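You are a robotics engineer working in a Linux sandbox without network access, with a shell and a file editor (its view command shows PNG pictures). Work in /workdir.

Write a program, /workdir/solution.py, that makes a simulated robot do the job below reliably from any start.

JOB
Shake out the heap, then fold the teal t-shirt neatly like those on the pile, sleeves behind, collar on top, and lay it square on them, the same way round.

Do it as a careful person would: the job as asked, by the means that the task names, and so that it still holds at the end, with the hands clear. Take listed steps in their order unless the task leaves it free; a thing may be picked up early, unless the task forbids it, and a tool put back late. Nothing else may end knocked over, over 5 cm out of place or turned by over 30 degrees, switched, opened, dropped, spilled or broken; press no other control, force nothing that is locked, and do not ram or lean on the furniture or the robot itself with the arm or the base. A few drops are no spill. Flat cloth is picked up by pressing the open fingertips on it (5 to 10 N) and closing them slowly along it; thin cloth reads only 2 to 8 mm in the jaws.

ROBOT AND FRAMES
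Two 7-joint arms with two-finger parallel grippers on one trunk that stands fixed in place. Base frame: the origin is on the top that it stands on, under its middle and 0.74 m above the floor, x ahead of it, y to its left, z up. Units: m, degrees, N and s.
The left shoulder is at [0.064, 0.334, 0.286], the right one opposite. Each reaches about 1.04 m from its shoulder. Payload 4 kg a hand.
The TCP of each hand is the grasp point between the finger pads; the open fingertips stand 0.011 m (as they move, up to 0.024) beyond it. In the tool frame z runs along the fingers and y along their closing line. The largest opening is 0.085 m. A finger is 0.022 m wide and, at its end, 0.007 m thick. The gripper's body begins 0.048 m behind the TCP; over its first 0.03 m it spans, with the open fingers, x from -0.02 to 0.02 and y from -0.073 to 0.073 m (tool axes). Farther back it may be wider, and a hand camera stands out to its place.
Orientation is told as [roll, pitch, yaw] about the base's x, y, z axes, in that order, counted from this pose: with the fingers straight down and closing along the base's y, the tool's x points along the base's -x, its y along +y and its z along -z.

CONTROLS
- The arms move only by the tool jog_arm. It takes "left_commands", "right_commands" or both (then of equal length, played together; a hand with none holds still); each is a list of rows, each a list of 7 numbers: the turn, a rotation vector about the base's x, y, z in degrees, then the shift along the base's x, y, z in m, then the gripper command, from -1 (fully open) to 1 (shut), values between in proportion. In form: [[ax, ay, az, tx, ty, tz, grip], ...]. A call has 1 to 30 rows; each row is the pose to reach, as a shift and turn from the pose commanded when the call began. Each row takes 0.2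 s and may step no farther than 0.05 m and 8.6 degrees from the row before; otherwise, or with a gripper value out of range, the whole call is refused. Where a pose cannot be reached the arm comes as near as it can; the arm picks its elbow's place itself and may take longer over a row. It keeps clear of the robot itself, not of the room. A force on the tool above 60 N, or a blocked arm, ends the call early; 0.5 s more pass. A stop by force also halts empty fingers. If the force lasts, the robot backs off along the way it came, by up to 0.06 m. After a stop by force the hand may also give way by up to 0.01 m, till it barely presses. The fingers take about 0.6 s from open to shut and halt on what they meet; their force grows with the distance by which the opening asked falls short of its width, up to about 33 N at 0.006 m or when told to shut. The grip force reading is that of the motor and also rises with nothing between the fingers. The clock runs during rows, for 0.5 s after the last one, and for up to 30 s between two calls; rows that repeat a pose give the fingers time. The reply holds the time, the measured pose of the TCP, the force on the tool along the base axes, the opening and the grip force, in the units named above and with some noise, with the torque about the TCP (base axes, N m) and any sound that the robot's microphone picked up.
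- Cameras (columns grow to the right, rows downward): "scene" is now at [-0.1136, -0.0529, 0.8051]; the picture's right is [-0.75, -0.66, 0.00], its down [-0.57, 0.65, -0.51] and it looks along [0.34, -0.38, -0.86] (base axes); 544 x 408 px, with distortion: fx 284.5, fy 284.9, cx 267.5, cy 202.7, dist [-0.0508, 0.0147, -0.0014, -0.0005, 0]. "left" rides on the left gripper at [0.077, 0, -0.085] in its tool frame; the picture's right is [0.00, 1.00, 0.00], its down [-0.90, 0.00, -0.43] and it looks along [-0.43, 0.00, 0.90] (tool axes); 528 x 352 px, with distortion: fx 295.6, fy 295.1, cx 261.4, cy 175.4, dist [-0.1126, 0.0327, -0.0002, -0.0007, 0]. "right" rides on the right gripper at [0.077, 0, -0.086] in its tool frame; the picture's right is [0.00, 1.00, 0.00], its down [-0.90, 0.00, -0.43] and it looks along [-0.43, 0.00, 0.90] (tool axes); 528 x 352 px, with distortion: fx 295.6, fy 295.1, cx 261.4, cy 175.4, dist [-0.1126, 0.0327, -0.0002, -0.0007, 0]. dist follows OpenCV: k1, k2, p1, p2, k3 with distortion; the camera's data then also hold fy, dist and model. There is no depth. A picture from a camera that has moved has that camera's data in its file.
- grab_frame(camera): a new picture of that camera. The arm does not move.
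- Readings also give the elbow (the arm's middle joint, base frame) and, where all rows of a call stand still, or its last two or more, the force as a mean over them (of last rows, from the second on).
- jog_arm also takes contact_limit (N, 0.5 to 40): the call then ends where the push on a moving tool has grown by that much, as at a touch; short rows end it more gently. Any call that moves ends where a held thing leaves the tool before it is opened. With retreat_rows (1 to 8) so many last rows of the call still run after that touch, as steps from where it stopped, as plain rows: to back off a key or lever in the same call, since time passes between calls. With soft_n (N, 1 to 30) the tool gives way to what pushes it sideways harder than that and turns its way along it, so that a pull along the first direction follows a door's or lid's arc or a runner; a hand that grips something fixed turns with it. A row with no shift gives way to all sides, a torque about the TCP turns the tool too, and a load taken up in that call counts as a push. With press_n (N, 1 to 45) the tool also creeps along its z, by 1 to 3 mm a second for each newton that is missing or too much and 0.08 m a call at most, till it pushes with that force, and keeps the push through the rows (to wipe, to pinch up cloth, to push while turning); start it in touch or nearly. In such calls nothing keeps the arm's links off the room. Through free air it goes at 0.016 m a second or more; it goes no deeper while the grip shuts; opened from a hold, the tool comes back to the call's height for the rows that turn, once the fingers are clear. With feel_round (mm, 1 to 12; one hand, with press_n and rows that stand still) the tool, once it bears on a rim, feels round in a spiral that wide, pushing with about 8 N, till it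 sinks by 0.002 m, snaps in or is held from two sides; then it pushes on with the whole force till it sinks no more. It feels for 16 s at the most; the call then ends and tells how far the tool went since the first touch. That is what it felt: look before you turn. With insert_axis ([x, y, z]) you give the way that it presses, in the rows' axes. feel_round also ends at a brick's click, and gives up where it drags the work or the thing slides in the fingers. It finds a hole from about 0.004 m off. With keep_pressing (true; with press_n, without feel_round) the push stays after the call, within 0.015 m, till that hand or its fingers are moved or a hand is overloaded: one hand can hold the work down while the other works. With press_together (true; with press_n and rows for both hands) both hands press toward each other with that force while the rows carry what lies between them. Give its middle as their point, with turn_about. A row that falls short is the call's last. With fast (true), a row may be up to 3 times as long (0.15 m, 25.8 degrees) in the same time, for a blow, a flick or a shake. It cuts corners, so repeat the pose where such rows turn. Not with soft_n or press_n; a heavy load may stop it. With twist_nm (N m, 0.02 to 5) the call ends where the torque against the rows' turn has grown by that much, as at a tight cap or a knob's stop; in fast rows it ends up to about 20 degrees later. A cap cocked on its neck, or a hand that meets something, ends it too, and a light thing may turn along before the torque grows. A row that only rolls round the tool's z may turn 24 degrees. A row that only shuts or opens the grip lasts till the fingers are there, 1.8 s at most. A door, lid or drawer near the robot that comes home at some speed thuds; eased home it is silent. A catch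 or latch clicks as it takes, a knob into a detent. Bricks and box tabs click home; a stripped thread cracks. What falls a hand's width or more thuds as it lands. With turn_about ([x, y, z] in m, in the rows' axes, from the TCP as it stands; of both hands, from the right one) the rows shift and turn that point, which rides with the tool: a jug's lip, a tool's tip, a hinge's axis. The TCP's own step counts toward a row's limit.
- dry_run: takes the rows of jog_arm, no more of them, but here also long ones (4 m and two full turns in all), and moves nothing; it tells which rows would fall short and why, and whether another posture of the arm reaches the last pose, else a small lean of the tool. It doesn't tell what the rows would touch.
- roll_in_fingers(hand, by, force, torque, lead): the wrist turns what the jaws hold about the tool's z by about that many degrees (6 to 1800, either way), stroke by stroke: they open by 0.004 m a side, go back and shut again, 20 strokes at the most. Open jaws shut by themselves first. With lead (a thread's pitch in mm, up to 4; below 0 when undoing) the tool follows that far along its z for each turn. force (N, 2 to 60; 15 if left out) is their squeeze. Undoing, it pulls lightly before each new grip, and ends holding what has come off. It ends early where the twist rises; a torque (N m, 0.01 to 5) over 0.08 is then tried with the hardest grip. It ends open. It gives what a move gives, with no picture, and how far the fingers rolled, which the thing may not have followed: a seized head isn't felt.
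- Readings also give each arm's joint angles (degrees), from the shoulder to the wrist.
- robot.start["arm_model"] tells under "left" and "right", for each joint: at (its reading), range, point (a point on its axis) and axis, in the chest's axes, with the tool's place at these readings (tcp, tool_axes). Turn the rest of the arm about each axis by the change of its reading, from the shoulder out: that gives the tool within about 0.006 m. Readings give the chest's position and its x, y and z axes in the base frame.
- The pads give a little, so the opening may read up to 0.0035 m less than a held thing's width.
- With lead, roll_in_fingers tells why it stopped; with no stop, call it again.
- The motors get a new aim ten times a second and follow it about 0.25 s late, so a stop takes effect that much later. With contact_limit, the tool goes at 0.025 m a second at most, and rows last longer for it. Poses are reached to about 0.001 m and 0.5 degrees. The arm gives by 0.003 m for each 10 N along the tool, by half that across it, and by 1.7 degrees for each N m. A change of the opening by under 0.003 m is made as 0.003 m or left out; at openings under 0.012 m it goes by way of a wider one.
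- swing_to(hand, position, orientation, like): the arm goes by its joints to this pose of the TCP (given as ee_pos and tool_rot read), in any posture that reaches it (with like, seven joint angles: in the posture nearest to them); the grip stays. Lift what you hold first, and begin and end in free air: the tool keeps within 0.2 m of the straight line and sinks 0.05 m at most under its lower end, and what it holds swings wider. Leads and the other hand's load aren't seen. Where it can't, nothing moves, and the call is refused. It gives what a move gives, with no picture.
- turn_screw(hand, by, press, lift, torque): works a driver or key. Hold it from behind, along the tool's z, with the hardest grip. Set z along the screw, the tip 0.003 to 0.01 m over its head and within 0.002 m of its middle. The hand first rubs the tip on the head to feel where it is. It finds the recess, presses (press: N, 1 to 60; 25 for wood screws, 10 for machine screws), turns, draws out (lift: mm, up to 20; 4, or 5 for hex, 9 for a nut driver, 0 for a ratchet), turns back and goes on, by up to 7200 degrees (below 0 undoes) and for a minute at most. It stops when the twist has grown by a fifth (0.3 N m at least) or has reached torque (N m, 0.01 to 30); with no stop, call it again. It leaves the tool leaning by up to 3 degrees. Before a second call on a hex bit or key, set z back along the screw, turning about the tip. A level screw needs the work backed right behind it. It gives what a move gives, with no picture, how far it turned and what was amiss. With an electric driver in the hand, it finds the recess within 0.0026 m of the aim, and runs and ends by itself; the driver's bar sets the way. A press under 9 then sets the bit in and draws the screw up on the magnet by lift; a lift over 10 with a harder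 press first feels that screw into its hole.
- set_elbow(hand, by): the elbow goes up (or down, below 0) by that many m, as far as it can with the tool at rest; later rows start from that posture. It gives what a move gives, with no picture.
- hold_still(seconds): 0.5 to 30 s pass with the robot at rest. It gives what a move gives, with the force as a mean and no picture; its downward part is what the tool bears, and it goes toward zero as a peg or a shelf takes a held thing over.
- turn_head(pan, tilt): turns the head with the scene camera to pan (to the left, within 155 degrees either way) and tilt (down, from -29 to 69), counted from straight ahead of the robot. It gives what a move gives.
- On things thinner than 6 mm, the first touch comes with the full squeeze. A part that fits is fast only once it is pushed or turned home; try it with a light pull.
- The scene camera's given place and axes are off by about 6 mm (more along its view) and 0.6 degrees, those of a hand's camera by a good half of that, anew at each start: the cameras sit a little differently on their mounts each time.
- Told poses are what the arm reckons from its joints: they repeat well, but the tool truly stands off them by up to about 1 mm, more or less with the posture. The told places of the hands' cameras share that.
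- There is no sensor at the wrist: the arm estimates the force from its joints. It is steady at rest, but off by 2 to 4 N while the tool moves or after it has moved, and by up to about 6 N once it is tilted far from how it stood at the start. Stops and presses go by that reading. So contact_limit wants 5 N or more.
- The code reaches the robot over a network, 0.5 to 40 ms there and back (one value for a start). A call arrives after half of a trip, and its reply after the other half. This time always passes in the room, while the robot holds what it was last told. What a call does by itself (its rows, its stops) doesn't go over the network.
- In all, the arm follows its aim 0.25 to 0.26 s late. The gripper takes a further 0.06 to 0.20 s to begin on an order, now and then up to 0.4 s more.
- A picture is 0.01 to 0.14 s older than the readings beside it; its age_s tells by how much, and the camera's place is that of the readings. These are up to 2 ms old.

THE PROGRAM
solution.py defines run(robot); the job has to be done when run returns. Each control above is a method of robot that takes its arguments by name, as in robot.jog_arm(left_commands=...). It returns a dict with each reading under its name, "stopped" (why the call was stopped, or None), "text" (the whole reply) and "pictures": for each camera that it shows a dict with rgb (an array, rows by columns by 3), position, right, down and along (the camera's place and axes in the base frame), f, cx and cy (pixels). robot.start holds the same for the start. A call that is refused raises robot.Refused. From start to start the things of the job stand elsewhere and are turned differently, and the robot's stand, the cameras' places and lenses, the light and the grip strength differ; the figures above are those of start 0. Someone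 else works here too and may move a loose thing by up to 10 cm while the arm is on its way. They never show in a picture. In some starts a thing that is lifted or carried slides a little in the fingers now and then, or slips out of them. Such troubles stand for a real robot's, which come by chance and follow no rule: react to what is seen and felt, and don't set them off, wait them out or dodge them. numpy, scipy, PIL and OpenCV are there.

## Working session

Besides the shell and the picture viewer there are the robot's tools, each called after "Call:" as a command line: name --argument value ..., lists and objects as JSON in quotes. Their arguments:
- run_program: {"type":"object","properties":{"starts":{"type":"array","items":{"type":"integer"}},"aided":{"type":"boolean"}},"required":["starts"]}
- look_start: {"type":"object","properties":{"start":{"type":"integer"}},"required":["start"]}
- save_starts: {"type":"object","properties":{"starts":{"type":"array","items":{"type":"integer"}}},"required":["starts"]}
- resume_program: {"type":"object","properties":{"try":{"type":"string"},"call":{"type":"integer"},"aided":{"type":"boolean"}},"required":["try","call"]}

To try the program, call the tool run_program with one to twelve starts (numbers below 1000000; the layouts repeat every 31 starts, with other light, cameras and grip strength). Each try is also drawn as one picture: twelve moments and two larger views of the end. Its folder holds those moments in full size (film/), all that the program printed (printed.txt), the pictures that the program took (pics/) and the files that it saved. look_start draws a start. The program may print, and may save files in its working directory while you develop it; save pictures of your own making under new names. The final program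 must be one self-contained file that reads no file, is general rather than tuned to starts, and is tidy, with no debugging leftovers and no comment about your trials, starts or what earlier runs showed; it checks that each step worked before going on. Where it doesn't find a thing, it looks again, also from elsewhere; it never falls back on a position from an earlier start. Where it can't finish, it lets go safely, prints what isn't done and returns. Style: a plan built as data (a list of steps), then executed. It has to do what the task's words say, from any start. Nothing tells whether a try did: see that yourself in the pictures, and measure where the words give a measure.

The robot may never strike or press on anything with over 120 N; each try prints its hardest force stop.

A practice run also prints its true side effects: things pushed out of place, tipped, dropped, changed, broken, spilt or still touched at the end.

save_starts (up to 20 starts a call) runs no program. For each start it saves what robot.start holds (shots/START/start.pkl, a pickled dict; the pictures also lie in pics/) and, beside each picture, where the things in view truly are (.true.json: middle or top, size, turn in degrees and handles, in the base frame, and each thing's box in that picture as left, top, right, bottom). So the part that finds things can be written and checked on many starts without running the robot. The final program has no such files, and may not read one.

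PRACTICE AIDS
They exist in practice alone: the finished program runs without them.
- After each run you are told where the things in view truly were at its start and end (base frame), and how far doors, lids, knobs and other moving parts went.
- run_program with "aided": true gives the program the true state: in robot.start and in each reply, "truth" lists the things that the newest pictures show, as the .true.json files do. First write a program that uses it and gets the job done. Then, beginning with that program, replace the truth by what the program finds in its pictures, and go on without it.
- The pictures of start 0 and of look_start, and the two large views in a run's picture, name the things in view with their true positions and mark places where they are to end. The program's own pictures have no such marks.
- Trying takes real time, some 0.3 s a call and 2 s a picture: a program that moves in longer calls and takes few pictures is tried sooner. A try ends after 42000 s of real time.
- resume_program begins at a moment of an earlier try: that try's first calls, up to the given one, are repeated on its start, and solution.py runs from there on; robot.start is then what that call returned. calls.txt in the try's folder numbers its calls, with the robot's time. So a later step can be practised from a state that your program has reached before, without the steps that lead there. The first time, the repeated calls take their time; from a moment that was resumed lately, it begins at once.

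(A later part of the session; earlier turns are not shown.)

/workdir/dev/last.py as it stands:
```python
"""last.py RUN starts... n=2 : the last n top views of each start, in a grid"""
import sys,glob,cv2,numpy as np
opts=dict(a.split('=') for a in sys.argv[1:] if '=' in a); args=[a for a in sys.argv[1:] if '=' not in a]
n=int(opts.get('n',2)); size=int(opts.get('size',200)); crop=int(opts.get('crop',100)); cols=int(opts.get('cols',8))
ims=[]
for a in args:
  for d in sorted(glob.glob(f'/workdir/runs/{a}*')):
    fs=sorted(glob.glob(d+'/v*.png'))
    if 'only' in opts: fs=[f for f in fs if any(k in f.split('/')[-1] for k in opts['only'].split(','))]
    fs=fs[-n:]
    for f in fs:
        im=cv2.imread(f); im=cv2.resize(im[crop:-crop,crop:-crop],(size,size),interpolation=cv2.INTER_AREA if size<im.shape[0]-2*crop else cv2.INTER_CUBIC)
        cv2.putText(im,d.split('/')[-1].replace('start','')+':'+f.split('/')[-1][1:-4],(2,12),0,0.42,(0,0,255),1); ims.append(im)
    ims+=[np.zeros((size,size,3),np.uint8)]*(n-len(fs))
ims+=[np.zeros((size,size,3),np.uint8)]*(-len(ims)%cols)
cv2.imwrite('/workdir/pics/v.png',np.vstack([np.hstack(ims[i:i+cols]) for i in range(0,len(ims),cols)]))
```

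View /workdir/pics/v.png

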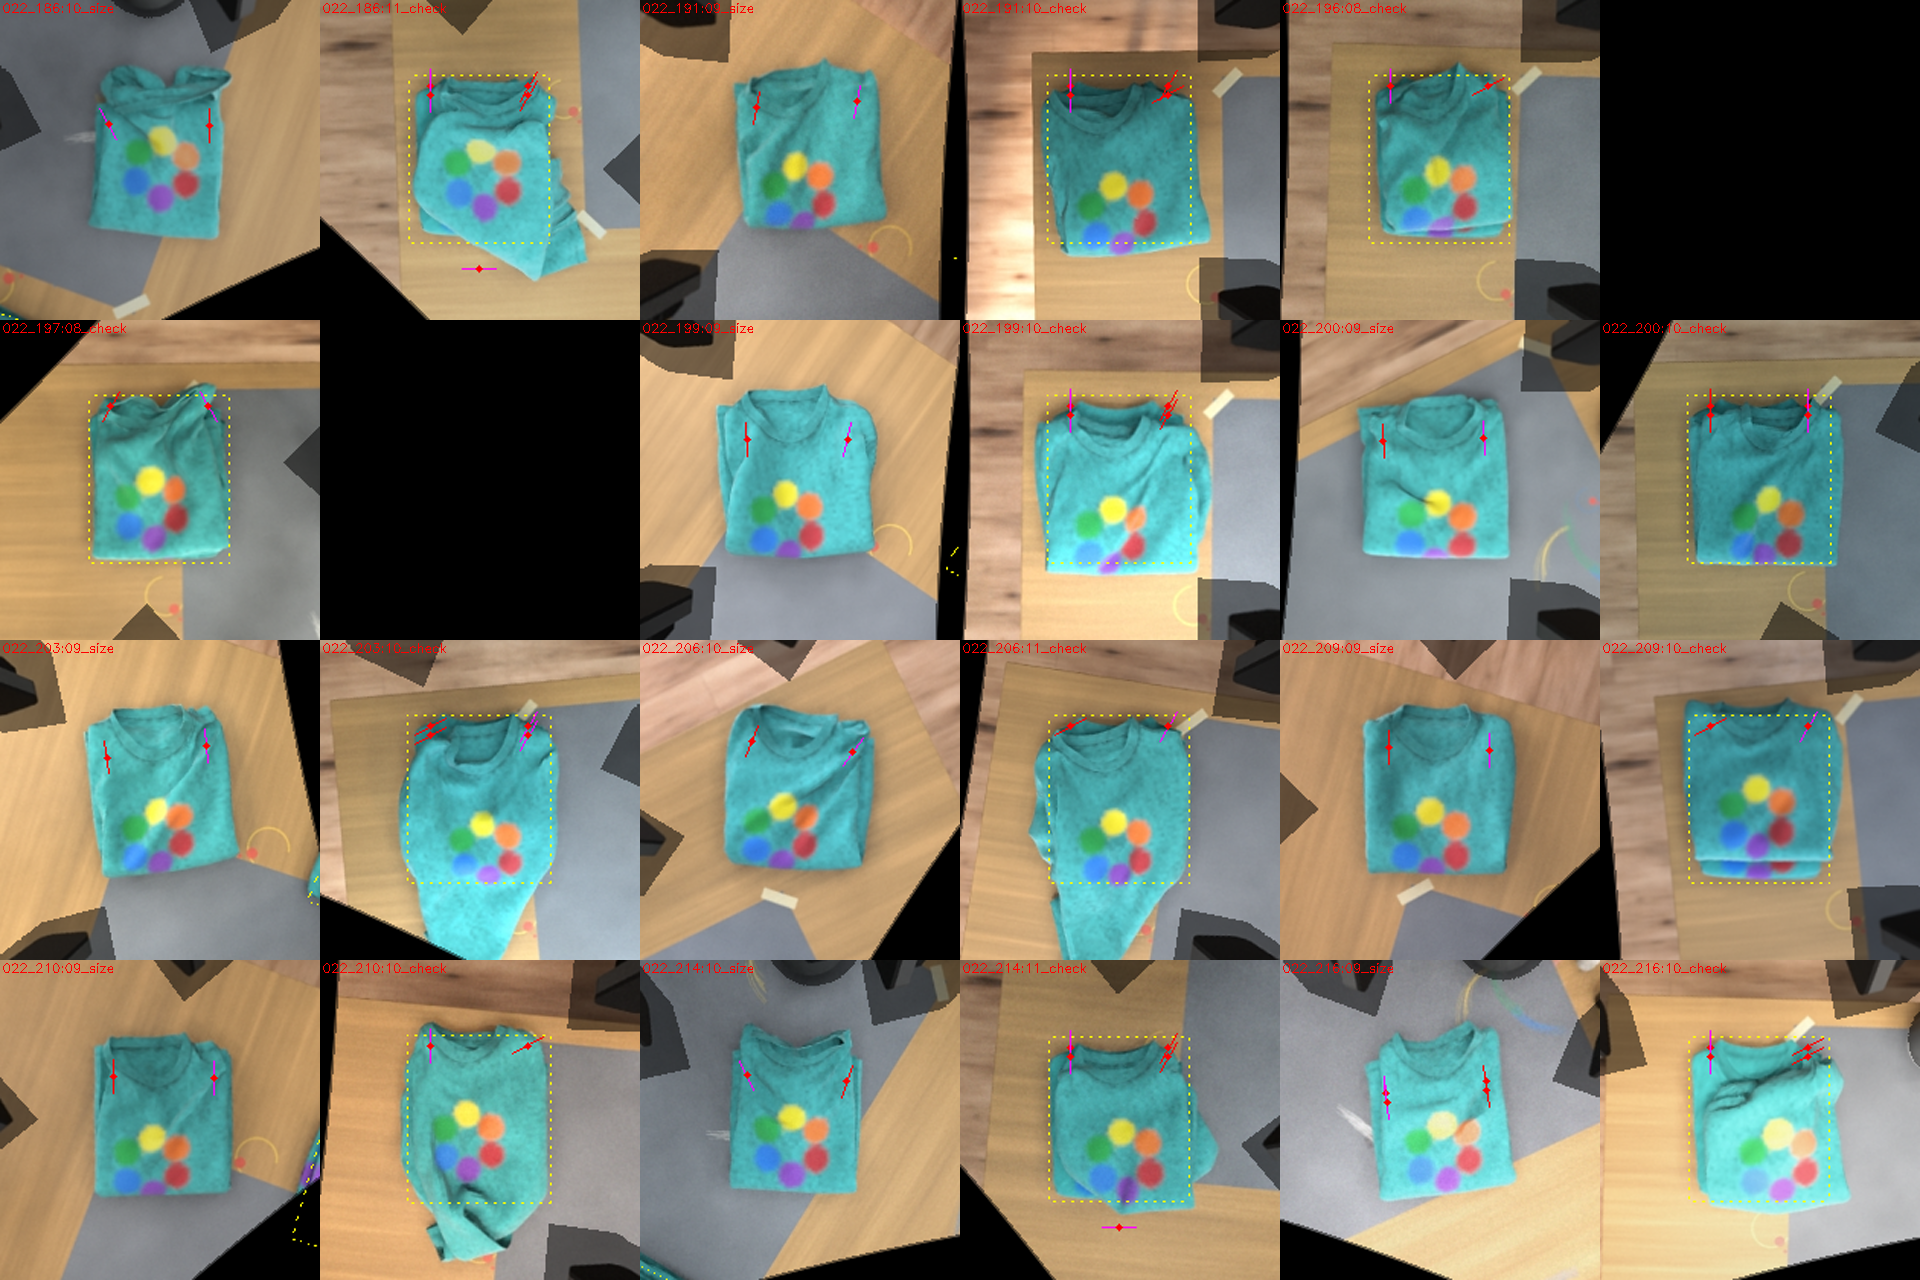

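```bash
cd /workdir; ls runs | cut -c1-3 | uniq -c | tail -12; python3 dev/carry.py 020 021 | cut -c1-170; cat src/v8.py src/v9.py src/v6.py src/v5.py; for d in runs/022*; do echo "== $d"; awk '/STEP check/{exit} /STEP/{s=$4} /pinched/{print s, $0}' $d/log.txt | cut -c1-140; done
```

```text
     12 011
      8 012
     12 013
     12 014
     12 015
     12 016
     12 017
     12 018
      1 019
     12 020
     12 021
     12 022
== 020_start124
  box 0.219 0.195 pinch [[70, 66], [70, -66]] [('0.0084', '21'), ('0.0084', '12')] 
  before hem [[76, 22], [75, -43]] neck [98, 4] corners [[91, 87], [-101, 98], [-106, -91], [95, -89]] top 0.038
  after  hem [[50, 28], [48, -47]] neck [78, 9] corners [[53, 93], [-134, 87], [-128, -102], [89, -79]] top 0.035 0.29
   RESULT 0.020, -0.004, 0.005, 8.0, 0.153
== 020_start125
  after  hem [[98, 84], [98, -134]] neck [124, 17] corners [[109, 103], [-90, 106], [-74, -127], [99, -137]] top 0.037 0.36
   RESULT 0.032, 0.022, 0.007, 4.0, 0.143
== 020_start126
  after  hem [[70, 152], [70, 5]] neck [121, -3] corners [[70, 152], [-90, 107], [-81, -89], [116, -92]] top 0.043 0.31
   RESULT 0.040, 0.033, -3.816e-17, -2.0, 0.161
== 020_start128
  after  hem [[82, -1], [74, -26]] neck [106, 29] corners [[108, -82], [121, 79], [-82, 87], [-77, -113]] top 0.039 0.27
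   RESULT 0.023, 0.013, 0.014, 6.0, 0.175
== 020_start129
  box 0.225 0.217 pinch [[73, 66], [72, -67]] [('0.0061', '16'), ('0.0072', '12')] 
  before hem [[88, 43], [71, -39]] neck [115, 21] corners [[-102, -105], [86, -91], [94, 98], [-103, 92]] top 0.044
  after  hem [[53, 67], [40, -31]] neck [92, 32] corners [[82, 109], [-116, 111], [-122, -93], [62, -85]] top 0.041 0.31
   RESULT 0.027, -0.005, 0.021, 2.0, 0.157
== 020_start137
  box 0.216 0.204 pinch [[68, 66], [69, -66]] [('0.0081', '35'), ('0.0068', '42')] REGRIP
  before hem [[85, 40], [75, -53]] neck [109, 10] corners [[-101, -94], [94, -81], [103, 92], [-98, 102]] top 0.04
  after  hem [[84, 55], [56, -49]] neck [110, 15] corners [[101, 92], [-80, 125], [-100, -74], [84, -80]] top 0.046 0.3
   RESULT 0.030, 0.015, 0.029, -6.0, 0.130
== 020_start140
  after  hem [[87, 24], [118, -45]] neck [118, -10] corners [[114, 92], [-72, 87], [-58, -108], [114, -76]] top 0.044 0.26
   RESULT 0.021, 0.030, -0.008, 0.0, 0.185
== 020_start143
  box 0.234 0.191 pinch [[77, 66], [78, -66]] [('0.0081', '21'), ('0.0028', '22')] 
  before hem [[79, 40], [45, -24]] neck [111, 7] corners [[106, 77], [-108, 88], [-116, -89], [108, -84]] top 0.031
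  after  hem [[-63, -201], [-133, -194]] neck [72, -11] corners [[78, 45], [-87, 102], [-213, -205], [-72, -206]] top 0.041 0.4
   RESULT 0.089, 0.003, -0.017, 14.0, 0.215
== 020_start145
  after  hem [[115, 112], [100, -157]] neck [117, 42] corners [[100, -157], [115, 119], [-95, 100], [-75, -136]] top 0.035 0.37
   RESULT 0.046, 0.014, 0.016, 12.0, 0.169
== 020_start150
  after  hem [[125, 144], [131, -23]] neck [116, -5] corners [[133, -58], [125, 144], [-72, 121], [-54, -107]] top 0.038 0.33
   RESULT 0.041, 0.016, -0.001, 2.0, 0.194
== 021_start156
  after  hem [[60, -3], [27, -15]] neck [109, 25] corners [[104, 88], [-103, 89], [-103, -85], [116, -70]] top 0.041 0.26
   RESULT 0.002, 0.018, 0.016, 4.0, 0.137
== 021_start157
  after  hem [[64, 1], [47, -13]] neck [104, 37] corners [[92, -86], [95, 88], [-105, 91], [-90, -93]] top 0.043 0.27
   RESULT 0.007, -0.004, 0.025, 8.0, 0.193
== 021_start159
  after  hem [[66, 1], [57, -9]] neck [98, 9] corners [[105, -66], [97, 69], [-109, 78], [-100, -93]] top 0.044 0.25
   RESULT 0.002, 0.004, 0.010, 5.0, 0.131
== 021_start160
  box 0.216 0.177 pinch [[68, 66], [68, -66]] [('0.0073', '15'), ('0.0084', '22')] 
  before hem [[89, 25], [83, -24]] neck [109, 7] corners [[-104, -83], [92, -84], [101, 89], [-101, 77]] top 0.043
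  after  hem [[77, 42], [73, -30]] neck [98, 14] corners [[114, 83], [-77, 98], [-107, -72], [80, -92]] top 0.045 0.25
   RESULT 0.001, 0.006, 0.012, -7.0, 0.155
== 021_start161
  after  hem [[68, 11], [59, -18]] neck [111, 10] corners [[106, -79], [104, 75], [-105, 84], [-92, -89]] top 0.044 0.25
   RESULT 0.007, 0.015, 0.013, 4.0, 0.160
== 021_start162
  box 0.217 0.184 pinch [[44, 66], [43, -66]] [('0.0059', '16'), ('0.0059', '12')] REGRIP
  before hem [[93, 25], [74, -13]] neck [103, 10] corners [[-100, -89], [84, -87], [89, 92], [-98, 80]] top 0.041
  after  hem [[-78, -109], [22, -61]] neck [92, 15] corners [[95, -50], [83, 94], [-69, 73], [-122, -103]] top 0.079 0.26
   RESULT 0.018, 0.043, 0.017, 8.0, 0.314
== 021_start163
  box 0.218 0.189 pinch [[57, 66], [57, -66]] [('0.0076', '21'), ('0.0036', '37')] REGRIP
  before hem [[94, 51], [65, -7]] neck [103, -5] corners [[-98, -82], [82, -87], [92, 100], [-87, 100]] top 0.044
  after  hem [[82, 60], [-168, 81]] neck [104, -14] corners [[104, -53], [111, 83], [-181, 79], [-110, -102]] top 0.037 0.37
   RESULT 0.058, 0.016, 0.008, -12.0, 0.157
== 021_start164
  box 0.219 0.188 pinch [[57, 66], [57, -67]] [('0.0085', '18'), ('0.0120', '27')] 
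  before hem [[82, 14], [82, -45]] neck [114, 1] corners [[-98, -97], [99, -87], [91, 90], [-102, 89]] top 0.035
  after  hem [[73, 24], [57, -51]] neck [99, 1] corners [[88, -89], [107, 84], [-82, 96], [-90, -91]] top 0.044 0.26
   RESULT 0.010, 0.028, 0.014, 0.0, 0.158
== 021_start165
  box 0.226 0.174 pinch [[83, 66], [83, -66]] [('0.0044', '23'), ('0.0064', '22')] REGRIP
  before hem [[73, 24], [55, -19]] neck [98, -4] corners [[-108, -88], [101, -90], [89, 77], [-102, 82]] top 0.046
  after  hem [[-264, 40], [-211, 36]] neck [108, -20] corners [[92, 73], [-276, 95], [-281, 15], [105, -101]] top 0.043 0.44
   RESULT 0.141, 0.030, -0.008, -3.0, 0.218
== 021_start167
  box 0.218 0.189 pinch [[44, 66], [44, -66]] [('0.0121', '20'), ('0.0083', '14')] 
  before hem [[87, 39], [66, -42]] neck [107, 7] corners [[-100, -91], [74, -93], [85, 102], [-102, 98]] top 0.043
  after  hem [[88, 42], [70, -40]] neck [101, 6] corners [[118, 85], [-50, 125], [-90, -61], [83, -76]] top 0.05 0.25
   RESULT 0.030, 0.042, 0.018, -12.0, 0.181
== 021_start173
  after  hem [[68, 9], [51, -11]] neck [103, -2] corners [[105, 53], [-101, 79], [-107, -85], [101, -87]] top 0.054 0.26
   RESULT 0.019, 0.008, -0.009, -6.0, 0.226
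== 021_start176
  after  hem [[56, 128], [57, -5]] neck [102, -6] corners [[100, -92], [55, 138], [-104, 98], [-103, -101]] top 0.046 0.32
   RESULT 0.039, 0.008, 5.204e-18, 3.0, 0.226
_V={2:dict(pile_stations=(0.075,0.185)),
    4:dict(pile_stations=(0.11,),pile_crease=-0.02,least_out=0.19),
    6:dict(pile_crease=-0.022),
    16:dict(pile_stations=(0.14,),pile_crease=-0.02,side_pull=0.02,least_out=0.19),
    18:dict(pile_stations=(0.075,0.185),pile_crease=-0.02,least_out=0.165),
    21:dict(pile_stations=(0.185,),side_pull=0.0),
    13:dict(carry_lean=10,carry_z=0.04,carry_open=0.04,carry_sweep=0.035)}
def variant(s):
    d=_V.get(s,{})
    for k,x in d.items(): setattr(Tune,k,x)
    log('variant',s,d)
MOST_SETBACKS=1
_IN=dict(carry_at=0.052,carry_gap=0.055,carry_lean=-25,carry_z=0.043,carry_open=0.055,carry_glide=0.025,carry_sweep=0.0,carry_over=0.04)
_LONG=dict(half_beyond=0.04,carry_at=0.065,carry_gap=0.06)
_V={5:{},
    7:dict(_IN,**_LONG),
    8:_IN,
    9:dict(_IN,carry_lean=0,carry_open=0.07,carry_glide=0.03,carry_z=0.04),
    10:dict(half_beyond=0.004,carry_at=0.03,carry_gap=0.055,carry_lean=-25,carry_open=0.05,carry_glide=0.022,carry_sweep=0.0),
    12:dict(_IN,**_LONG,carry_open=0.03,carry_glide=0.0,carry_sweep=0.035,carry_z=0.05),
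    1:{},
    2:dict(pile_rise=0.05,side_slide=0.0),
    4:dict(pile_at=0.11,pile_crease=-0.02),
    6:dict(tuck_to=0.018),
    18:dict(pile_at=0.15,pile_rise=0.09,pile_pull=0.028),
    21:dict(pile_at=0.125,tuck_to=0.018,side_slide=0.0,pile_crease=-0.02)}
def variant(s):
    d=_V.get(s,{})
    for k,x in d.items(): setattr(Tune,k,x)
    log('variant',s,d)
MOST_SETBACKS=1
_A=dict(tuck_turn=0,tuck_to=0.032)
_V={1:dict(side_slide=1.0),
    2:dict(tuck_slide=0.0,tuck_inset=0.012,side_slide=1.0,tuck_to=0.015),
    4:dict(tuck_lean=15,tuck_to=0.012,tuck_back=0.02,side_pull=0.02),
    6:dict(tuck_lean=45,tuck_back=0.0,side_slide=1.0,sleeve_crease=-0.02),
    16:dict(tuck_to=0.03,side_slide=1.0,side_pull=0.02),
    18:dict(tuck_gap=0.034,tuck_to=0.02,side_slide=1.0,side_rise=0.07),
    21:dict(_A,tuck_back=0.025,sleeve_crease=-0.02),
    26:dict(side_slide=1.0,tuck_to=0.018),
    5:dict(carry_inset=0.03,carry_gap=0.06),
    13:dict(carry_inset=0.025,carry_gap=0.08,half_at=0.235,side_slide=1.0),
    20:dict(carry_sides=True,carry_gap=0.045,carry_inset=0.01,side_slide=1.0),
    17:dict(carry_sides=True,carry_gap=0.05,carry_inset=0.016,carry_back=0.07)}
def variant(s):
    d=_V.get(s,{})
    for k,x in d.items(): setattr(Tune,k,x)
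    log('variant',s,d)
_V={5:dict(half_inset=0.012),
    8:dict(half_inset=0.012,carry_apart=0.14,carry_gap=0.045),
    13:dict(half_inset=0.004,half_gap=0.036,carry_inset=-0.005,carry_gap=0.045),
    17:dict(half_inset=0.004,half_t=0.076,half_rise=0.12,carry_apart=0.15,carry_gap=0.045,carry_inset=0.0),
    27:dict(half_inset=0.02,half_rise=0.12,half_wider=0.005,carry_lean=20,carry_gap=0.075,carry_inset=0.0),
    20:dict(half_inset=0.012,half_wider=0.005,half_sweep=0.02,carry_apart=0.13,carry_gap=0.06,carry_lean=20),
    0:dict(half_inset=0.012,half_t=0.076,carry_lean=55),
    14:dict(half_inset=0.012,half_lean=15,carry_z=0.05,carry_inset=0.015),
    1:dict(half_inset=0.012),26:dict(half_inset=0.012),16:dict(half_inset=0.02),21:dict(half_inset=0.004)}
def variant(s):
    d=_V.get(s,{})
    for k,x in d.items(): setattr(Tune,k,x)
    log('variant',s,d)
== runs/022_start186
shake  103.3   694    pinched l w0.0029 g10 z0.028 F[0.2, -0.7, 3.0] r w0.0059 g22 z0.029 F[1.9, -0.9, 3.2]
spread  150.1  1194    pinched l w0.0029 g34 z0.026 F[1.0, 0.0, 7.3] r w0.0029 g35 z0.026 F[3.8, 0.9, 6.5]
left  187.2  1501    pinched l w0.0024 g35 z0.027 F[0.4, -0.7, 2.4] r w0.0020 g35 z0.028 F[2.8, -1.6, 5.3]
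right  215.0  1627    pinched l w0.0033 g34 z0.027 F[-0.1, -0.1, 2.4] r w0.0048 g35 z0.027 F[1.8, 0.1, 6.1]
half  279.7  2181    pinched l w0.0053 g31 z0.029 F[-0.7, 0.1, 7.1] r w0.0033 g35 z0.029 F[2.2, 0.6, 7.0]
stack  330.0  2417    pinched l w0.0264 g0 z0.036 F[-0.3, -0.7, 2.1] r w0.0059 g28 z0.038 F[1.4, 0.1, 1.3]
== runs/022_start191
shake   91.2   566    pinched l w0.0043 g30 z0.027 F[-1.1, -1.2, 7.4] r w0.0047 g18 z0.026 F[1.1, -0.3, 2.9]
spread  136.9  1103    pinched l w0.0028 g30 z0.027 F[3.0, -1.5, 8.2] r w0.0028 g30 z0.027 F[0.1, 0.4, 6.7]
left  171.5  1378    pinched l w0.0028 g30 z0.026 F[-1.4, 1.7, 10.7] r w0.0043 g7 z0.026 F[-0.2, -1.7, 11.0]
right  196.2  1514    pinched l w0.0025 g30 z0.026 F[2.4, -3.3, 5.8] r w0.0025 g29 z0.026 F[1.9, -0.6, 5.8]
half  229.3  1677    pinched l w0.0019 g29 z0.029 F[1.0, -1.9, 7.4] r w0.0040 g29 z0.030 F[1.1, 1.2, 7.2]
stack  265.9  1879    pinched l w0.0065 g4 z0.034 F[1.4, -1.5, 2.2] r w0.0071 g19 z0.037 F[-0.1, -1.0, 3.6]
== runs/022_start196
shake   91.0   384    pinched l w0.0041 g44 z0.028 F[-2.3, -0.9, 6.0] r w0.0044 g45 z0.026 F[-0.8, -1.8, 7.7]
spread  126.7   880    pinched l w0.0027 g45 z0.027 F[-2.7, -0.4, 3.0] r w0.0027 g45 z0.027 F[-0.2, -2.4, 4.4]
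left  168.6  1392    pinched l w0.0219 g0 z0.271 F[-1.3, -1.2, 0.2] r w0.0048 g10 z0.028 F[-1.1, 0.0, 7.5]
right  189.3  1530    pinched l w0.0219 g0 z0.271 F[-1.5, -1.2, 0.2] r w0.0020 g45 z0.029 F[-2.1, -0.2, 8.3]
half  217.8  1715    pinched l w0.0041 g27 z0.029 F[-2.5, -1.7, 8.0] r w0.0036 g44 z0.027 F[1.1, -0.8, 7.7]
== runs/022_start197
shake  100.7   407    pinched l w0.0068 g13 z0.030 F[0.3, 0.0, 7.5] r w0.0036 g28 z0.027 F[1.1, -0.1, 7.3]
spread  143.2   908    pinched l w0.0040 g27 z0.027 F[0.3, 0.1, 1.9] r w0.0024 g28 z0.026 F[0.6, -1.8, 9.6]
left  185.8  1454    pinched l w0.0028 g28 z0.028 F[-0.8, -0.6, 8.9] r w0.0852 g0 z0.455 F[2.2, -1.2, 1.8]
right  211.5  1608    pinched l w0.0028 g28 z0.029 F[0.5, 0.2, 8.3] r w0.0852 g0 z0.270 F[0.7, 1.3, 0.5]
half  238.2  1806    pinched l w0.0036 g27 z0.029 F[-1.1, -2.0, 9.1] r w0.0044 g28 z0.029 F[1.8, -1.4, 9.4]
== runs/022_start199
shake   83.7   398    pinched l w0.0044 g33 z0.028 F[-1.9, 1.3, 7.2] r w0.0044 g32 z0.026 F[1.8, -0.7, 5.2]
spread  138.8  1157    pinched l w0.0040 g10 z0.027 F[0.3, -0.1, 0.6] r w0.0028 g33 z0.027 F[1.5, -0.6, 7.6]
left  181.1  1441    pinched l w0.0028 g34 z0.026 F[-1.2, 1.1, 9.0] r w0.0032 g34 z0.026 F[0.3, 0.5, 4.4]
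right  206.0  1566    pinched l w0.0024 g34 z0.026 F[0.3, -0.8, 6.3] r w0.0016 g34 z0.027 F[0.4, -1.1, 4.7]
half  235.1  1706    pinched l w0.0032 g33 z0.027 F[1.5, 0.9, 7.5] r w0.0024 g34 z0.029 F[1.2, -0.5, 6.8]
stack  273.8  1924    pinched l w0.0072 g19 z0.033 F[-0.4, 1.0, 7.9] r w0.0072 g8 z0.034 F[-1.8, 0.2, 3.6]
== runs/022_start200
shake  104.7   338    pinched l w0.0048 g22 z0.027 F[0.1, -0.6, 8.2] r w0.0040 g22 z0.027 F[-0.6, 2.5, 7.1]
spread  152.6   874    pinched l w0.0028 g22 z0.027 F[1.6, 2.2, 6.5] r w0.0020 g22 z0.027 F[-0.7, -0.1, 6.9]
left  190.0  1185    pinched l w0.0028 g5 z0.026 F[-1.8, 0.4, 5.8] r w0.0032 g22 z0.026 F[-0.7, 0.6, 7.2]
right  223.8  1318    pinched l w0.0040 g22 z0.026 F[0.1, 2.3, 11.1] r w0.0032 g22 z0.027 F[-0.1, -1.0, 3.5]
half  265.2  1688    pinched l w0.0036 g23 z0.029 F[0.4, -1.1, 7.0] r w0.0036 g7 z0.031 F[0.2, 0.9, 1.3]
stack  292.2  1892    pinched l w0.0080 g9 z0.035 F[0.9, 0.8, 4.8] r w0.0080 g15 z0.035 F[-0.6, -1.3, 2.5]
== runs/022_start203
shake   92.9   571    pinched l w0.0065 g25 z0.029 F[1.1, 1.7, 6.3] r w0.0040 g31 z0.028 F[-1.0, -0.7, 1.5]
spread  137.5  1050    pinched l w0.0028 g31 z0.027 F[1.5, 0.8, 8.9] r w0.0028 g31 z0.026 F[1.8, -2.6, 6.6]
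left  176.2  1319    pinched l w0.0025 g31 z0.027 F[0.4, 2.2, 2.9] r w0.0028 g30 z0.028 F[-3.4, -0.5, 9.5]
right  207.1  1467    pinched l w0.0025 g31 z0.027 F[0.0, 1.3, 8.0] r w0.0040 g30 z0.027 F[1.0, -2.8, 5.5]
half  241.6  1637    pinched l w0.0019 g31 z0.027 F[0.3, 0.6, 6.8] r w0.0040 g19 z0.030 F[0.6, 0.4, 6.1]
stack  280.1  1861    pinched l w0.0053 g9 z0.036 F[1.9, 0.7, 2.1] r w0.0068 g8 z0.037 F[0.1, -0.7, 3.8]
== runs/022_start206
shake   88.7   384    pinched l w0.0053 g13 z0.028 F[-0.2, -0.5, 6.4] r w0.0048 g22 z0.026 F[2.9, 0.8, 6.9]
spread  134.2   901    pinched l w0.0035 g21 z0.027 F[1.6, -1.1, 7.7] r w0.0033 g22 z0.026 F[1.1, -1.2, 6.9]
left  192.1  1268    pinched l w0.0033 g22 z0.026 F[0.5, 0.2, 7.9] r w0.0024 g21 z0.026 F[1.0, 0.8, 6.8]
right  216.1  1404    pinched l w0.0029 g22 z0.026 F[1.1, -0.6, 11.1] r w0.0053 g22 z0.028 F[1.1, 1.1, 3.9]
half  252.2  1584    pinched l w0.0048 g13 z0.029 F[1.8, 1.0, 6.1] r w0.0040 g22 z0.029 F[0.0, 2.3, 7.4]
stack  287.7  1791    pinched l w0.0053 g3 z0.036 F[1.8, -0.3, 2.4] r w0.0055 g22 z0.033 F[1.5, 0.3, 4.6]
== runs/022_start209
shake   91.5   369    pinched l w0.0050 g42 z0.028 F[-2.9, 2.7, 5.9] r w0.0033 g42 z0.027 F[-1.6, -2.7, 9.0]
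spread  132.2   873    pinched l w0.0033 g42 z0.027 F[-0.6, -1.0, 5.9] r w0.0023 g42 z0.026 F[0.7, -1.6, 7.7]
left  171.1  1150    pinched l w0.0023 g42 z0.026 F[-2.7, 3.4, 9.3] r w0.0020 g42 z0.028 F[-0.3, 1.0, 8.2]
right  197.2  1291    pinched l w0.0023 g41 z0.026 F[0.0, -1.6, 5.8] r w0.0017 g41 z0.027 F[0.1, -3.7, 4.6]
half  231.8  1440    pinched l w0.0023 g42 z0.027 F[-2.8, -2.1, 8.5] r w0.0023 g41 z0.029 F[2.2, 0.2, 8.7]
stack  272.8  1650    pinched l w0.0076 g13 z0.033 F[-2.9, -0.2, 8.6] r w0.0059 g29 z0.036 F[-0.2, -1.2, 2.2]
== runs/022_start210
shake   91.1   539    pinched l w0.0056 g13 z0.029 F[0.3, 1.0, 3.0] r w0.0035 g21 z0.027 F[0.4, -3.1, 8.1]
spread  131.9   975    pinched l w0.0035 g20 z0.027 F[-0.5, 0.5, 6.1] r w0.0032 g21 z0.026 F[0.6, -0.4, 8.0]
left  171.3  1255    pinched l w0.0032 g21 z0.026 F[-0.8, 2.0, 9.8] r w0.0045 g5 z0.028 F[1.0, -2.4, 8.7]
right  196.4  1390    pinched l w0.0035 g22 z0.026 F[-0.3, 2.3, 6.5] r w0.0029 g21 z0.026 F[0.7, -0.4, 3.7]
half  240.0  1769    pinched l w0.0040 g5 z0.032 F[-1.6, 1.7, 3.1] r w0.0040 g21 z0.028 F[0.5, -0.8, 6.6]
stack  281.2  2002    pinched l w0.0080 g11 z0.037 F[-0.5, 1.2, 2.9] r w0.0088 g5 z0.034 F[0.4, -0.4, 2.3]
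== runs/022_start214
shake   91.6   414    pinched l w0.0040 g21 z0.028 F[0.1, 2.9, 7.0] r w0.0053 g21 z0.029 F[-0.5, -0.2, 6.3]
spread  139.1   959    pinched l w0.0025 g15 z0.027 F[0.0, 1.7, 7.1] r w0.0035 g21 z0.026 F[0.2, 0.9, 7.7]
left  174.3  1242    pinched l w0.0025 g20 z0.027 F[-0.4, -0.7, 8.6] r w0.0025 g21 z0.027 F[-1.1, -2.7, 8.7]
right  198.6  1378    pinched l w0.0032 g21 z0.026 F[-0.4, 1.6, 9.7] r w0.0053 g20 z0.028 F[0.8, 1.7, 7.7]
half  241.4  1712    pinched l w0.0065 g15 z0.029 F[-1.3, 1.5, 8.2] r w0.0045 g20 z0.029 F[-0.6, 1.7, 1.9]
stack  293.8  1953    pinched l w0.0073 g14 z0.033 F[-0.5, 0.0, 4.3] r w0.0075 g9 z0.035 F[0.0, -1.3, 3.1]
== runs/022_start216
shake   85.5   378    pinched l w0.0032 g45 z0.027 F[-0.7, 1.1, 6.4] r w0.0043 g43 z0.029 F[0.8, -1.2, 7.9]
spread  133.0   967    pinched l w0.0029 g45 z0.027 F[-0.1, -1.2, 5.6] r w0.0024 g45 z0.027 F[2.8, -1.5, 6.9]
left  170.2  1277    pinched l w0.0024 g45 z0.028 F[0.6, -1.1, 8.5] r w0.0024 g45 z0.027 F[2.3, -2.9, 4.3]
right  201.6  1424    pinched l w0.0032 g41 z0.027 F[-0.9, 2.0, 6.6] r w0.0024 g45 z0.028 F[1.4, 0.2, 3.3]
half  242.3  1601    pinched l w0.0040 g33 z0.028 F[-0.5, 0.2, 6.7] r w0.0024 g45 z0.029 F[-0.1, -0.8, 6.4]
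stack  273.0  1840    pinched l w0.0115 g39 z0.033 F[0.6, 1.3, 8.2] r w0.0019 g45 z0.038 F[-0.5, 0.2, 1.9]
stack  286.4  1994    pinched l w0.0204 g2 z0.035 F[-1.9, 0.3, 1.6] r w0.0024 g14 z0.038 F[0.4, -2.3, 2.3]
```

```bash
cd /workdir; ls -R old | head -60; cat src/v3.py src/v4.py; for f in old/*/e_routes.py; do echo "=== $f"; grep -A3 -E "^def (carry|half|drag|flip)" $f | grep -E 'def |"""'; done; ls runs/015_start* | head -30
```

```text
old:
ctx9
src_018

old/ctx9:
a_head.py
b_arm.py
c_robot.py
d_vision.py
e_routes.py
f_steps.py
g_plan.py
t_lib.py
t_mock.py
t_plan.py
v0.py
v1.py
v2.py
v3.py
v4.py
v5.py
v6.py
v7.py
v8.py
v9.py
z_dev.py

old/src_018:
a_head.py
b_arm.py
build.sh
c_robot.py
d_vision.py
e_routes.py
f_steps.py
g_plan.py
t_lib.py
t_mock.py
t_plan.py
v0.py
v1.py
v2.py
v3.py
v4.py
v5.py
v6.py
v7.py
z_dev.py
def _nopinch(job,route,firm=True):
    t=job.rig.state['time_s']; job.rig.approach(route); log('   approach took',job.rig.state['time_s']-t,[job.rig.state[h+'_joint angles'] for h in HANDS])
def _sal(job,lay,route,count):
    _nopinch(job,route)
    for hand,keys in route.keys.items(): job.shift_under(hand,keys[1].point[:2])
    L=job.shaken_lay
    for front in heading(L.frame.angle+np.array([0,180])):
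        job.look(ring(L.frame.at(0.15),0.22))
        c,lay,route,count=spreads(L.frame.at(*SHAKEN_GRIPS.T),front,job.flat_lays,job.pile,0.045)
        _nopinch(job,route)
    flat=Frame(lay.frame.at(NECK_AT),lay.frame.angle); pile=job.pile
    for tr in [side_tracks(flat,side,[(SLEEVE_AT,0.21),(0.39,0.155)],[pile.width/2]*2,pile) for side in (1,-1)]+[half_tracks(flat,(0.41,0.41),pile.width,pile),carry_tracks(Box(flat.at(0.11),flat.angle+180,0.22,0.18),False,pile)]:
        job.look(ring(flat.at(0.21),0.24))
        _nopinch(job,solve_either(tr,pile))
Job.shake_and_lay=_sal
del PLAN[3:]
_S=[dict(side_gap=0.045,side_inset=0.017),dict(side_gap=0.045,side_inset=0.005),dict(side_gap=0.03,side_inset=0.008),dict(side_gap=0.03,side_inset=0.002),dict(side_gap=0.036,side_inset=0.005,side_lean=45)]
_P=[dict(hem_gap=0.045,hem_inset=0.018),dict(hem_gap=0.045,hem_inset=0.005),dict(hem_gap=0.032,hem_inset=0.004)]
_V={5:(1,1,30,.10,20,0,0),8:(2,2,0,.13,20,1,0),13:(3,1,0,.10,0,0,30),17:(4,2,30,.13,0,1,30),27:(0,0,30,.10,20,1,0),0:(2,1,30,.10,20,0,0),29:(1,2,0,.10,20,0,30),14:(4,1,0,.13,20,0,0),
    1:(1,1,30,.10,20,0,0),3:(2,0,0,.10,20,1,0),16:(3,1,0,.13,20,0,30),11:(4,2,30,.10,0,1,30)}
def variant(s):
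    v=_V.get(s,_V[5]); d=dict(_S[v[0]],**_P[v[1]],lay_lean=v[2],half_rise=v[3],half_lean=v[4],carry_two=bool(v[5]),carry_tilt=v[6])
    for k,x in d.items(): setattr(Tune,k,x)
    log('variant',s,d)
=== old/ctx9/e_routes.py
def half_tracks(flat, shoulders, pile, hem=None):
    """Fold the collar half onto the hem half by the shoulders, given as (s, t).
def carry_tracks(folded, pile, deeper=0.0):
    """Lift the folded shirt by its open end, through all layers, and lay it on the pile fold first."""
=== old/src_018/e_routes.py
def half_tracks(flat, shoulders, pile, onto_pile):
    """Fold the collar half onto the hem half by the shoulders, given as (s, t).
def carry_tracks(folded, pile):
    """Lift the folded shirt by its open end, through all layers, and lay it on the pile fold first."""
runs/015_start31:
calls.txt
film.png
log.txt
printed.txt
solution.py
v01_find.png
v02_find.png
v03_shake.png
v04_shake.png
v05_shake.png
v06_shake.png
v07_shake.png
v08_shake.png
v09_shake.png

runs/015_start32:
calls.txt
film.png
log.txt
printed.txt
solution.py
v01_find.png
v02_find.png
v03_shake.png
v04_shake.png
v05_shake.png
v06_shake.png
v07_shake.png
v08_shake.png
```

```bash
cd /workdir; for n in 009 010 011 012 013 014 016 017; do f=$(ls runs/${n}_*/solution.py | head -1); echo "=== $f"; grep -A2 -E "^ *def .*(carry|half|drag|flip|stack|place)" $f | cut -c1-170; done; cat src/v1.py | head -40
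```

```text
=== runs/009_start12/solution.py
=== runs/010_start24/solution.py
=== runs/011_start0/solution.py
    def __init__(self, picture, frame, height=CLOTH_HEIGHT, half=0.42, cell=0.002):
        self.picture, self.frame, self.height, self.cell = picture, frame, height, cell
        self.ticks = np.arange(-half, half, cell)
--
def span(values, places, place):
    """The least and the most of an outline's values at a place across it."""
    near = np.abs(places - place) <= max(0.004, np.abs(places - place).min())
--
def half_tracks(flat, length, pile):
    """Fold the collar half onto the hem half by the shoulders."""
    tracks, inset = [], Tune.half_pinch / 2 + 0.008
--
def carry_tracks(folded, pile):
    """Lift the folded shirt by its fold and draw it over the pile, collar end first."""
    length, along = folded.length, heading(folded.angle)
--
    def fold_half(self):
        s, t = self.flat.of(self.outline)
        self.flat = Frame(self.flat.at(s.min()), self.flat.angle)
=== runs/012_start0/solution.py
    def __init__(self, picture, frame, height=CLOTH_HEIGHT, half=0.42, cell=0.002):
        self.picture, self.frame, self.height, self.cell = picture, frame, height, cell
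        self.ticks = np.arange(-half, half, cell)
--
def span(values, places, place):
    """The least and the most of an outline's values at a place across it."""
    near = np.abs(places - place) <= max(0.004, np.abs(places - place).min())
--
def half_tracks(flat, length, pile):
    """Fold the collar half onto the hem half by the shoulders."""
    tracks, inset = [], Tune.half_pinch / 2 + 0.008
--
def carry_tracks(folded, pile):
    """Lift the folded shirt by its fold and draw it over the pile, collar end first."""
    length, along = folded.length, heading(folded.angle)
--
    def fold_half(self):
        s, t = self.flat.of(self.outline)
        self.flat = Frame(self.flat.at(s.min()), self.flat.angle)
=== runs/013_start0/solution.py
    def __init__(self, picture, frame, height=CLOTH_HEIGHT, half=0.42, cell=0.002):
        self.picture, self.frame, self.height, self.cell = picture, frame, height, cell
        self.ticks = np.arange(-half, half, cell)
--
def span(values, places, place):
    """The least and the most of an outline's values at a place across it."""
    near = np.abs(places - place) <= max(0.004, np.abs(places - place).min())
--
def half_tracks(flat, length, pile):
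    """Fold the collar half onto the hem half by the shoulders."""
    tracks, inset = [], Tune.half_pinch / 2 + 0.008
--
def carry_tracks(folded, pile):
    """Lift the folded shirt by its fold and draw it over the pile, collar end first."""
    length, along = folded.length, heading(folded.angle)
--
    def fold_half(self):
        s, t = self.flat.of(self.outline)
        self.flat = Frame(self.flat.at(s.min()), self.flat.angle)
=== runs/014_start1/solution.py
    def __init__(self, picture, frame, height=CLOTH_HEIGHT, half=0.42, cell=0.002):
        self.picture, self.frame, self.height, self.cell = picture, frame, height, cell
        self.ticks = np.arange(-half, half, cell)
--
def span(values, places, place):
    """The least and the most of an outline's values at a place across it."""
    near = np.abs(places - place) <= max(0.004, np.abs(places - place).min())
--
def half_tracks(flat, length, pile):
    """Fold the collar half onto the hem half by the shoulders."""
    tracks, inset = [], Tune.half_pinch / 2 + 0.008
--
def carry_tracks(folded, pile):
    """Lift the folded shirt by its fold and draw it over the pile, collar end first."""
    length, along = folded.length, heading(folded.angle)
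--
    def fold_half(self):
        s, t = self.flat.of(self.outline)
        self.flat = Frame(self.flat.at(s.min()), self.flat.angle)
=== runs/016_start31/solution.py
    def __init__(self, picture, frame, height=CLOTH_HEIGHT, half=0.42, cell=0.002):
        self.picture, self.frame, self.height, self.cell = picture, frame, height, cell
        self.ticks = np.arange(-half, half, cell)
--
    def places_at(self, height):
        """Where the rays through the cells meet another level."""
        eye = self.picture.position
--
def farthest(values, places, place):
    """The most of an outline's positive values at a place across it; NaN where it has a gap."""
    near = (np.abs(places - place) < 0.004) & (values > 0.03)
--
def half_tracks(flat, hems, width, pile, drape=0.0):
    """Fold the hem half onto the collar half; `hems` tells s at its two corners."""
    tracks, gap = [], Tune.half_gap
--
def carry_tracks(folded, face_up, pile):
    """Lift the folded shirt by its fold and draw it over the pile, collar end first."""
    length, along = folded.length, heading(folded.angle)
--
    def far_end(self, places, least, otherwise):
        """Where the shirt ends along its axis, at some places across it."""
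        s, t = self.flat.of(self.outline)
--
    def fold_half(self):
        self.centre(np.arange(0.05, 0.39, 0.02))
        width = np.nanmedian([self.out(1, s) + self.out(-1, s) for s in (0.08, 0.3, 0.34, 0.38)])
=== runs/017_start62/solution.py
    def __init__(self, picture, frame, height=CLOTH_HEIGHT, half=0.42, cell=0.002):
        self.picture, self.frame, self.height, self.cell = picture, frame, height, cell
        self.ticks = np.arange(-half, half, cell)
--
    def places_at(self, height):
        """Where the rays through the cells meet another level."""
        eye = self.picture.position
--
def farthest(values, places, place):
    """The most of an outline's positive values at a place across it; NaN where it has a gap."""
    near = (np.abs(places - place) < 0.004) & (values > 0.03)
--
def half_tracks(flat, shoulders, pile, onto_pile):
    """Fold the collar half onto the hem half by the shoulders, given as (s, t).

--
def carry_tracks(folded, apart, pile):
    """Lift the folded shirt by its fold and draw it over the pile, collar end first."""
    length, along = folded.length, heading(folded.angle)
--
    def fold_half(self):
        self.centre(np.arange(0.05, 0.39, 0.02))
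        s, t = self.flat.of(self.outline)
--
def carry_tracks(f,*a): log('   folded',f.origin,f.angle,f.length,f.width); return _ct(f,*a)
_app=Rig.approach
def _app2(self,route):
def variant(s):
    del PLAN[1:]
    def find(job):
        rig=job.rig; rng=np.random.default_rng(s)
        def rep(tag):
            log(tag,*['%s off %.3f tw %4.0f j %s m %s |'%(h[0],norm(Arm(h,rig.pose(h)).elbow-rig.state[h+'_elbow']),Arm(h,rig.pose(h)).twist,np.round(rig.state[h+'_joint angles']).astype(int).tolist(),np.round(Arm(h,rig.pose(h)).joints()).astype(int).tolist()) for h in HANDS])
        def swing(h,pose):
            try:
                o=rig.robot.swing_to(hand=h,position=pose[:3].tolist(),orientation=Rotation.from_matrix(tool_axes(pose)*[-1,1,-1]).as_euler('xyz',degrees=True).tolist(),like=[float(x) for x in Arm(h,pose).joints()]); rig.state.update(o); log('   ',o['text'][:150].replace('\n',' '))
            except rig.robot.Refused as e: log('refused',e)
        rep('start')
        for h in HANDS:
            if rig.state[h+'_joint angles'][1]<0: swing(h,rig.pose(h)); rep('unflipped')
        mode=[0,1,2,3,5,7,9,11,14,15,21,24].index(s)%4
        for i in range(5):
            g={}
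            for h,k in zip(HANDS,(1,-1)):
                while True:
                    p=np.array([rng.uniform(0.25,0.6),k*rng.uniform(0.14,0.4),rng.uniform(0.25,0.42),rng.uniform(-180,180),*rng.normal(0,12,2)])
                    if Arm(h,p).strain()<1: break
                g[h]=p
            if mode==3:
                for h in HANDS: swing(h,g[h])
                rep('swung'); continue
            if mode==2:
                ways,_=rig.way_to(g)
                n=int(max(sum(stride(a,b,0.045,8) for a,b in zip(w,w[1:])) for w in ways.values())*1.1)+2
                rig.play({h:np.column_stack([np.interp(np.linspace(0,24,n+1)[1:],np.arange(25),c) for c in w.T]+[np.full(n,0.085)]) for h,w in ways.items()}); rep('slow'); continue
            try: rig.travel(g,{})
            except Trouble as e: log(e)
            rep('glide')
            if mode==0:
                for h in HANDS:
                    if norm(Arm(h,rig.pose(h)).elbow-rig.state[h+'_elbow'])>0.08:
                        o=rig.call('set_elbow',hand=h,by=0.2); log('   ',o['text'][:150].replace('\n',' ')); rep('elbow')
            else:
                rig.work_fingers(HANDS,[0.085]*5); rep('still')
    Job.find=find
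```

```bash
cd /workdir; python3 dev/last.py 022 n=10 size=190 crop=30 cols=10
```

```text
(no output)
```

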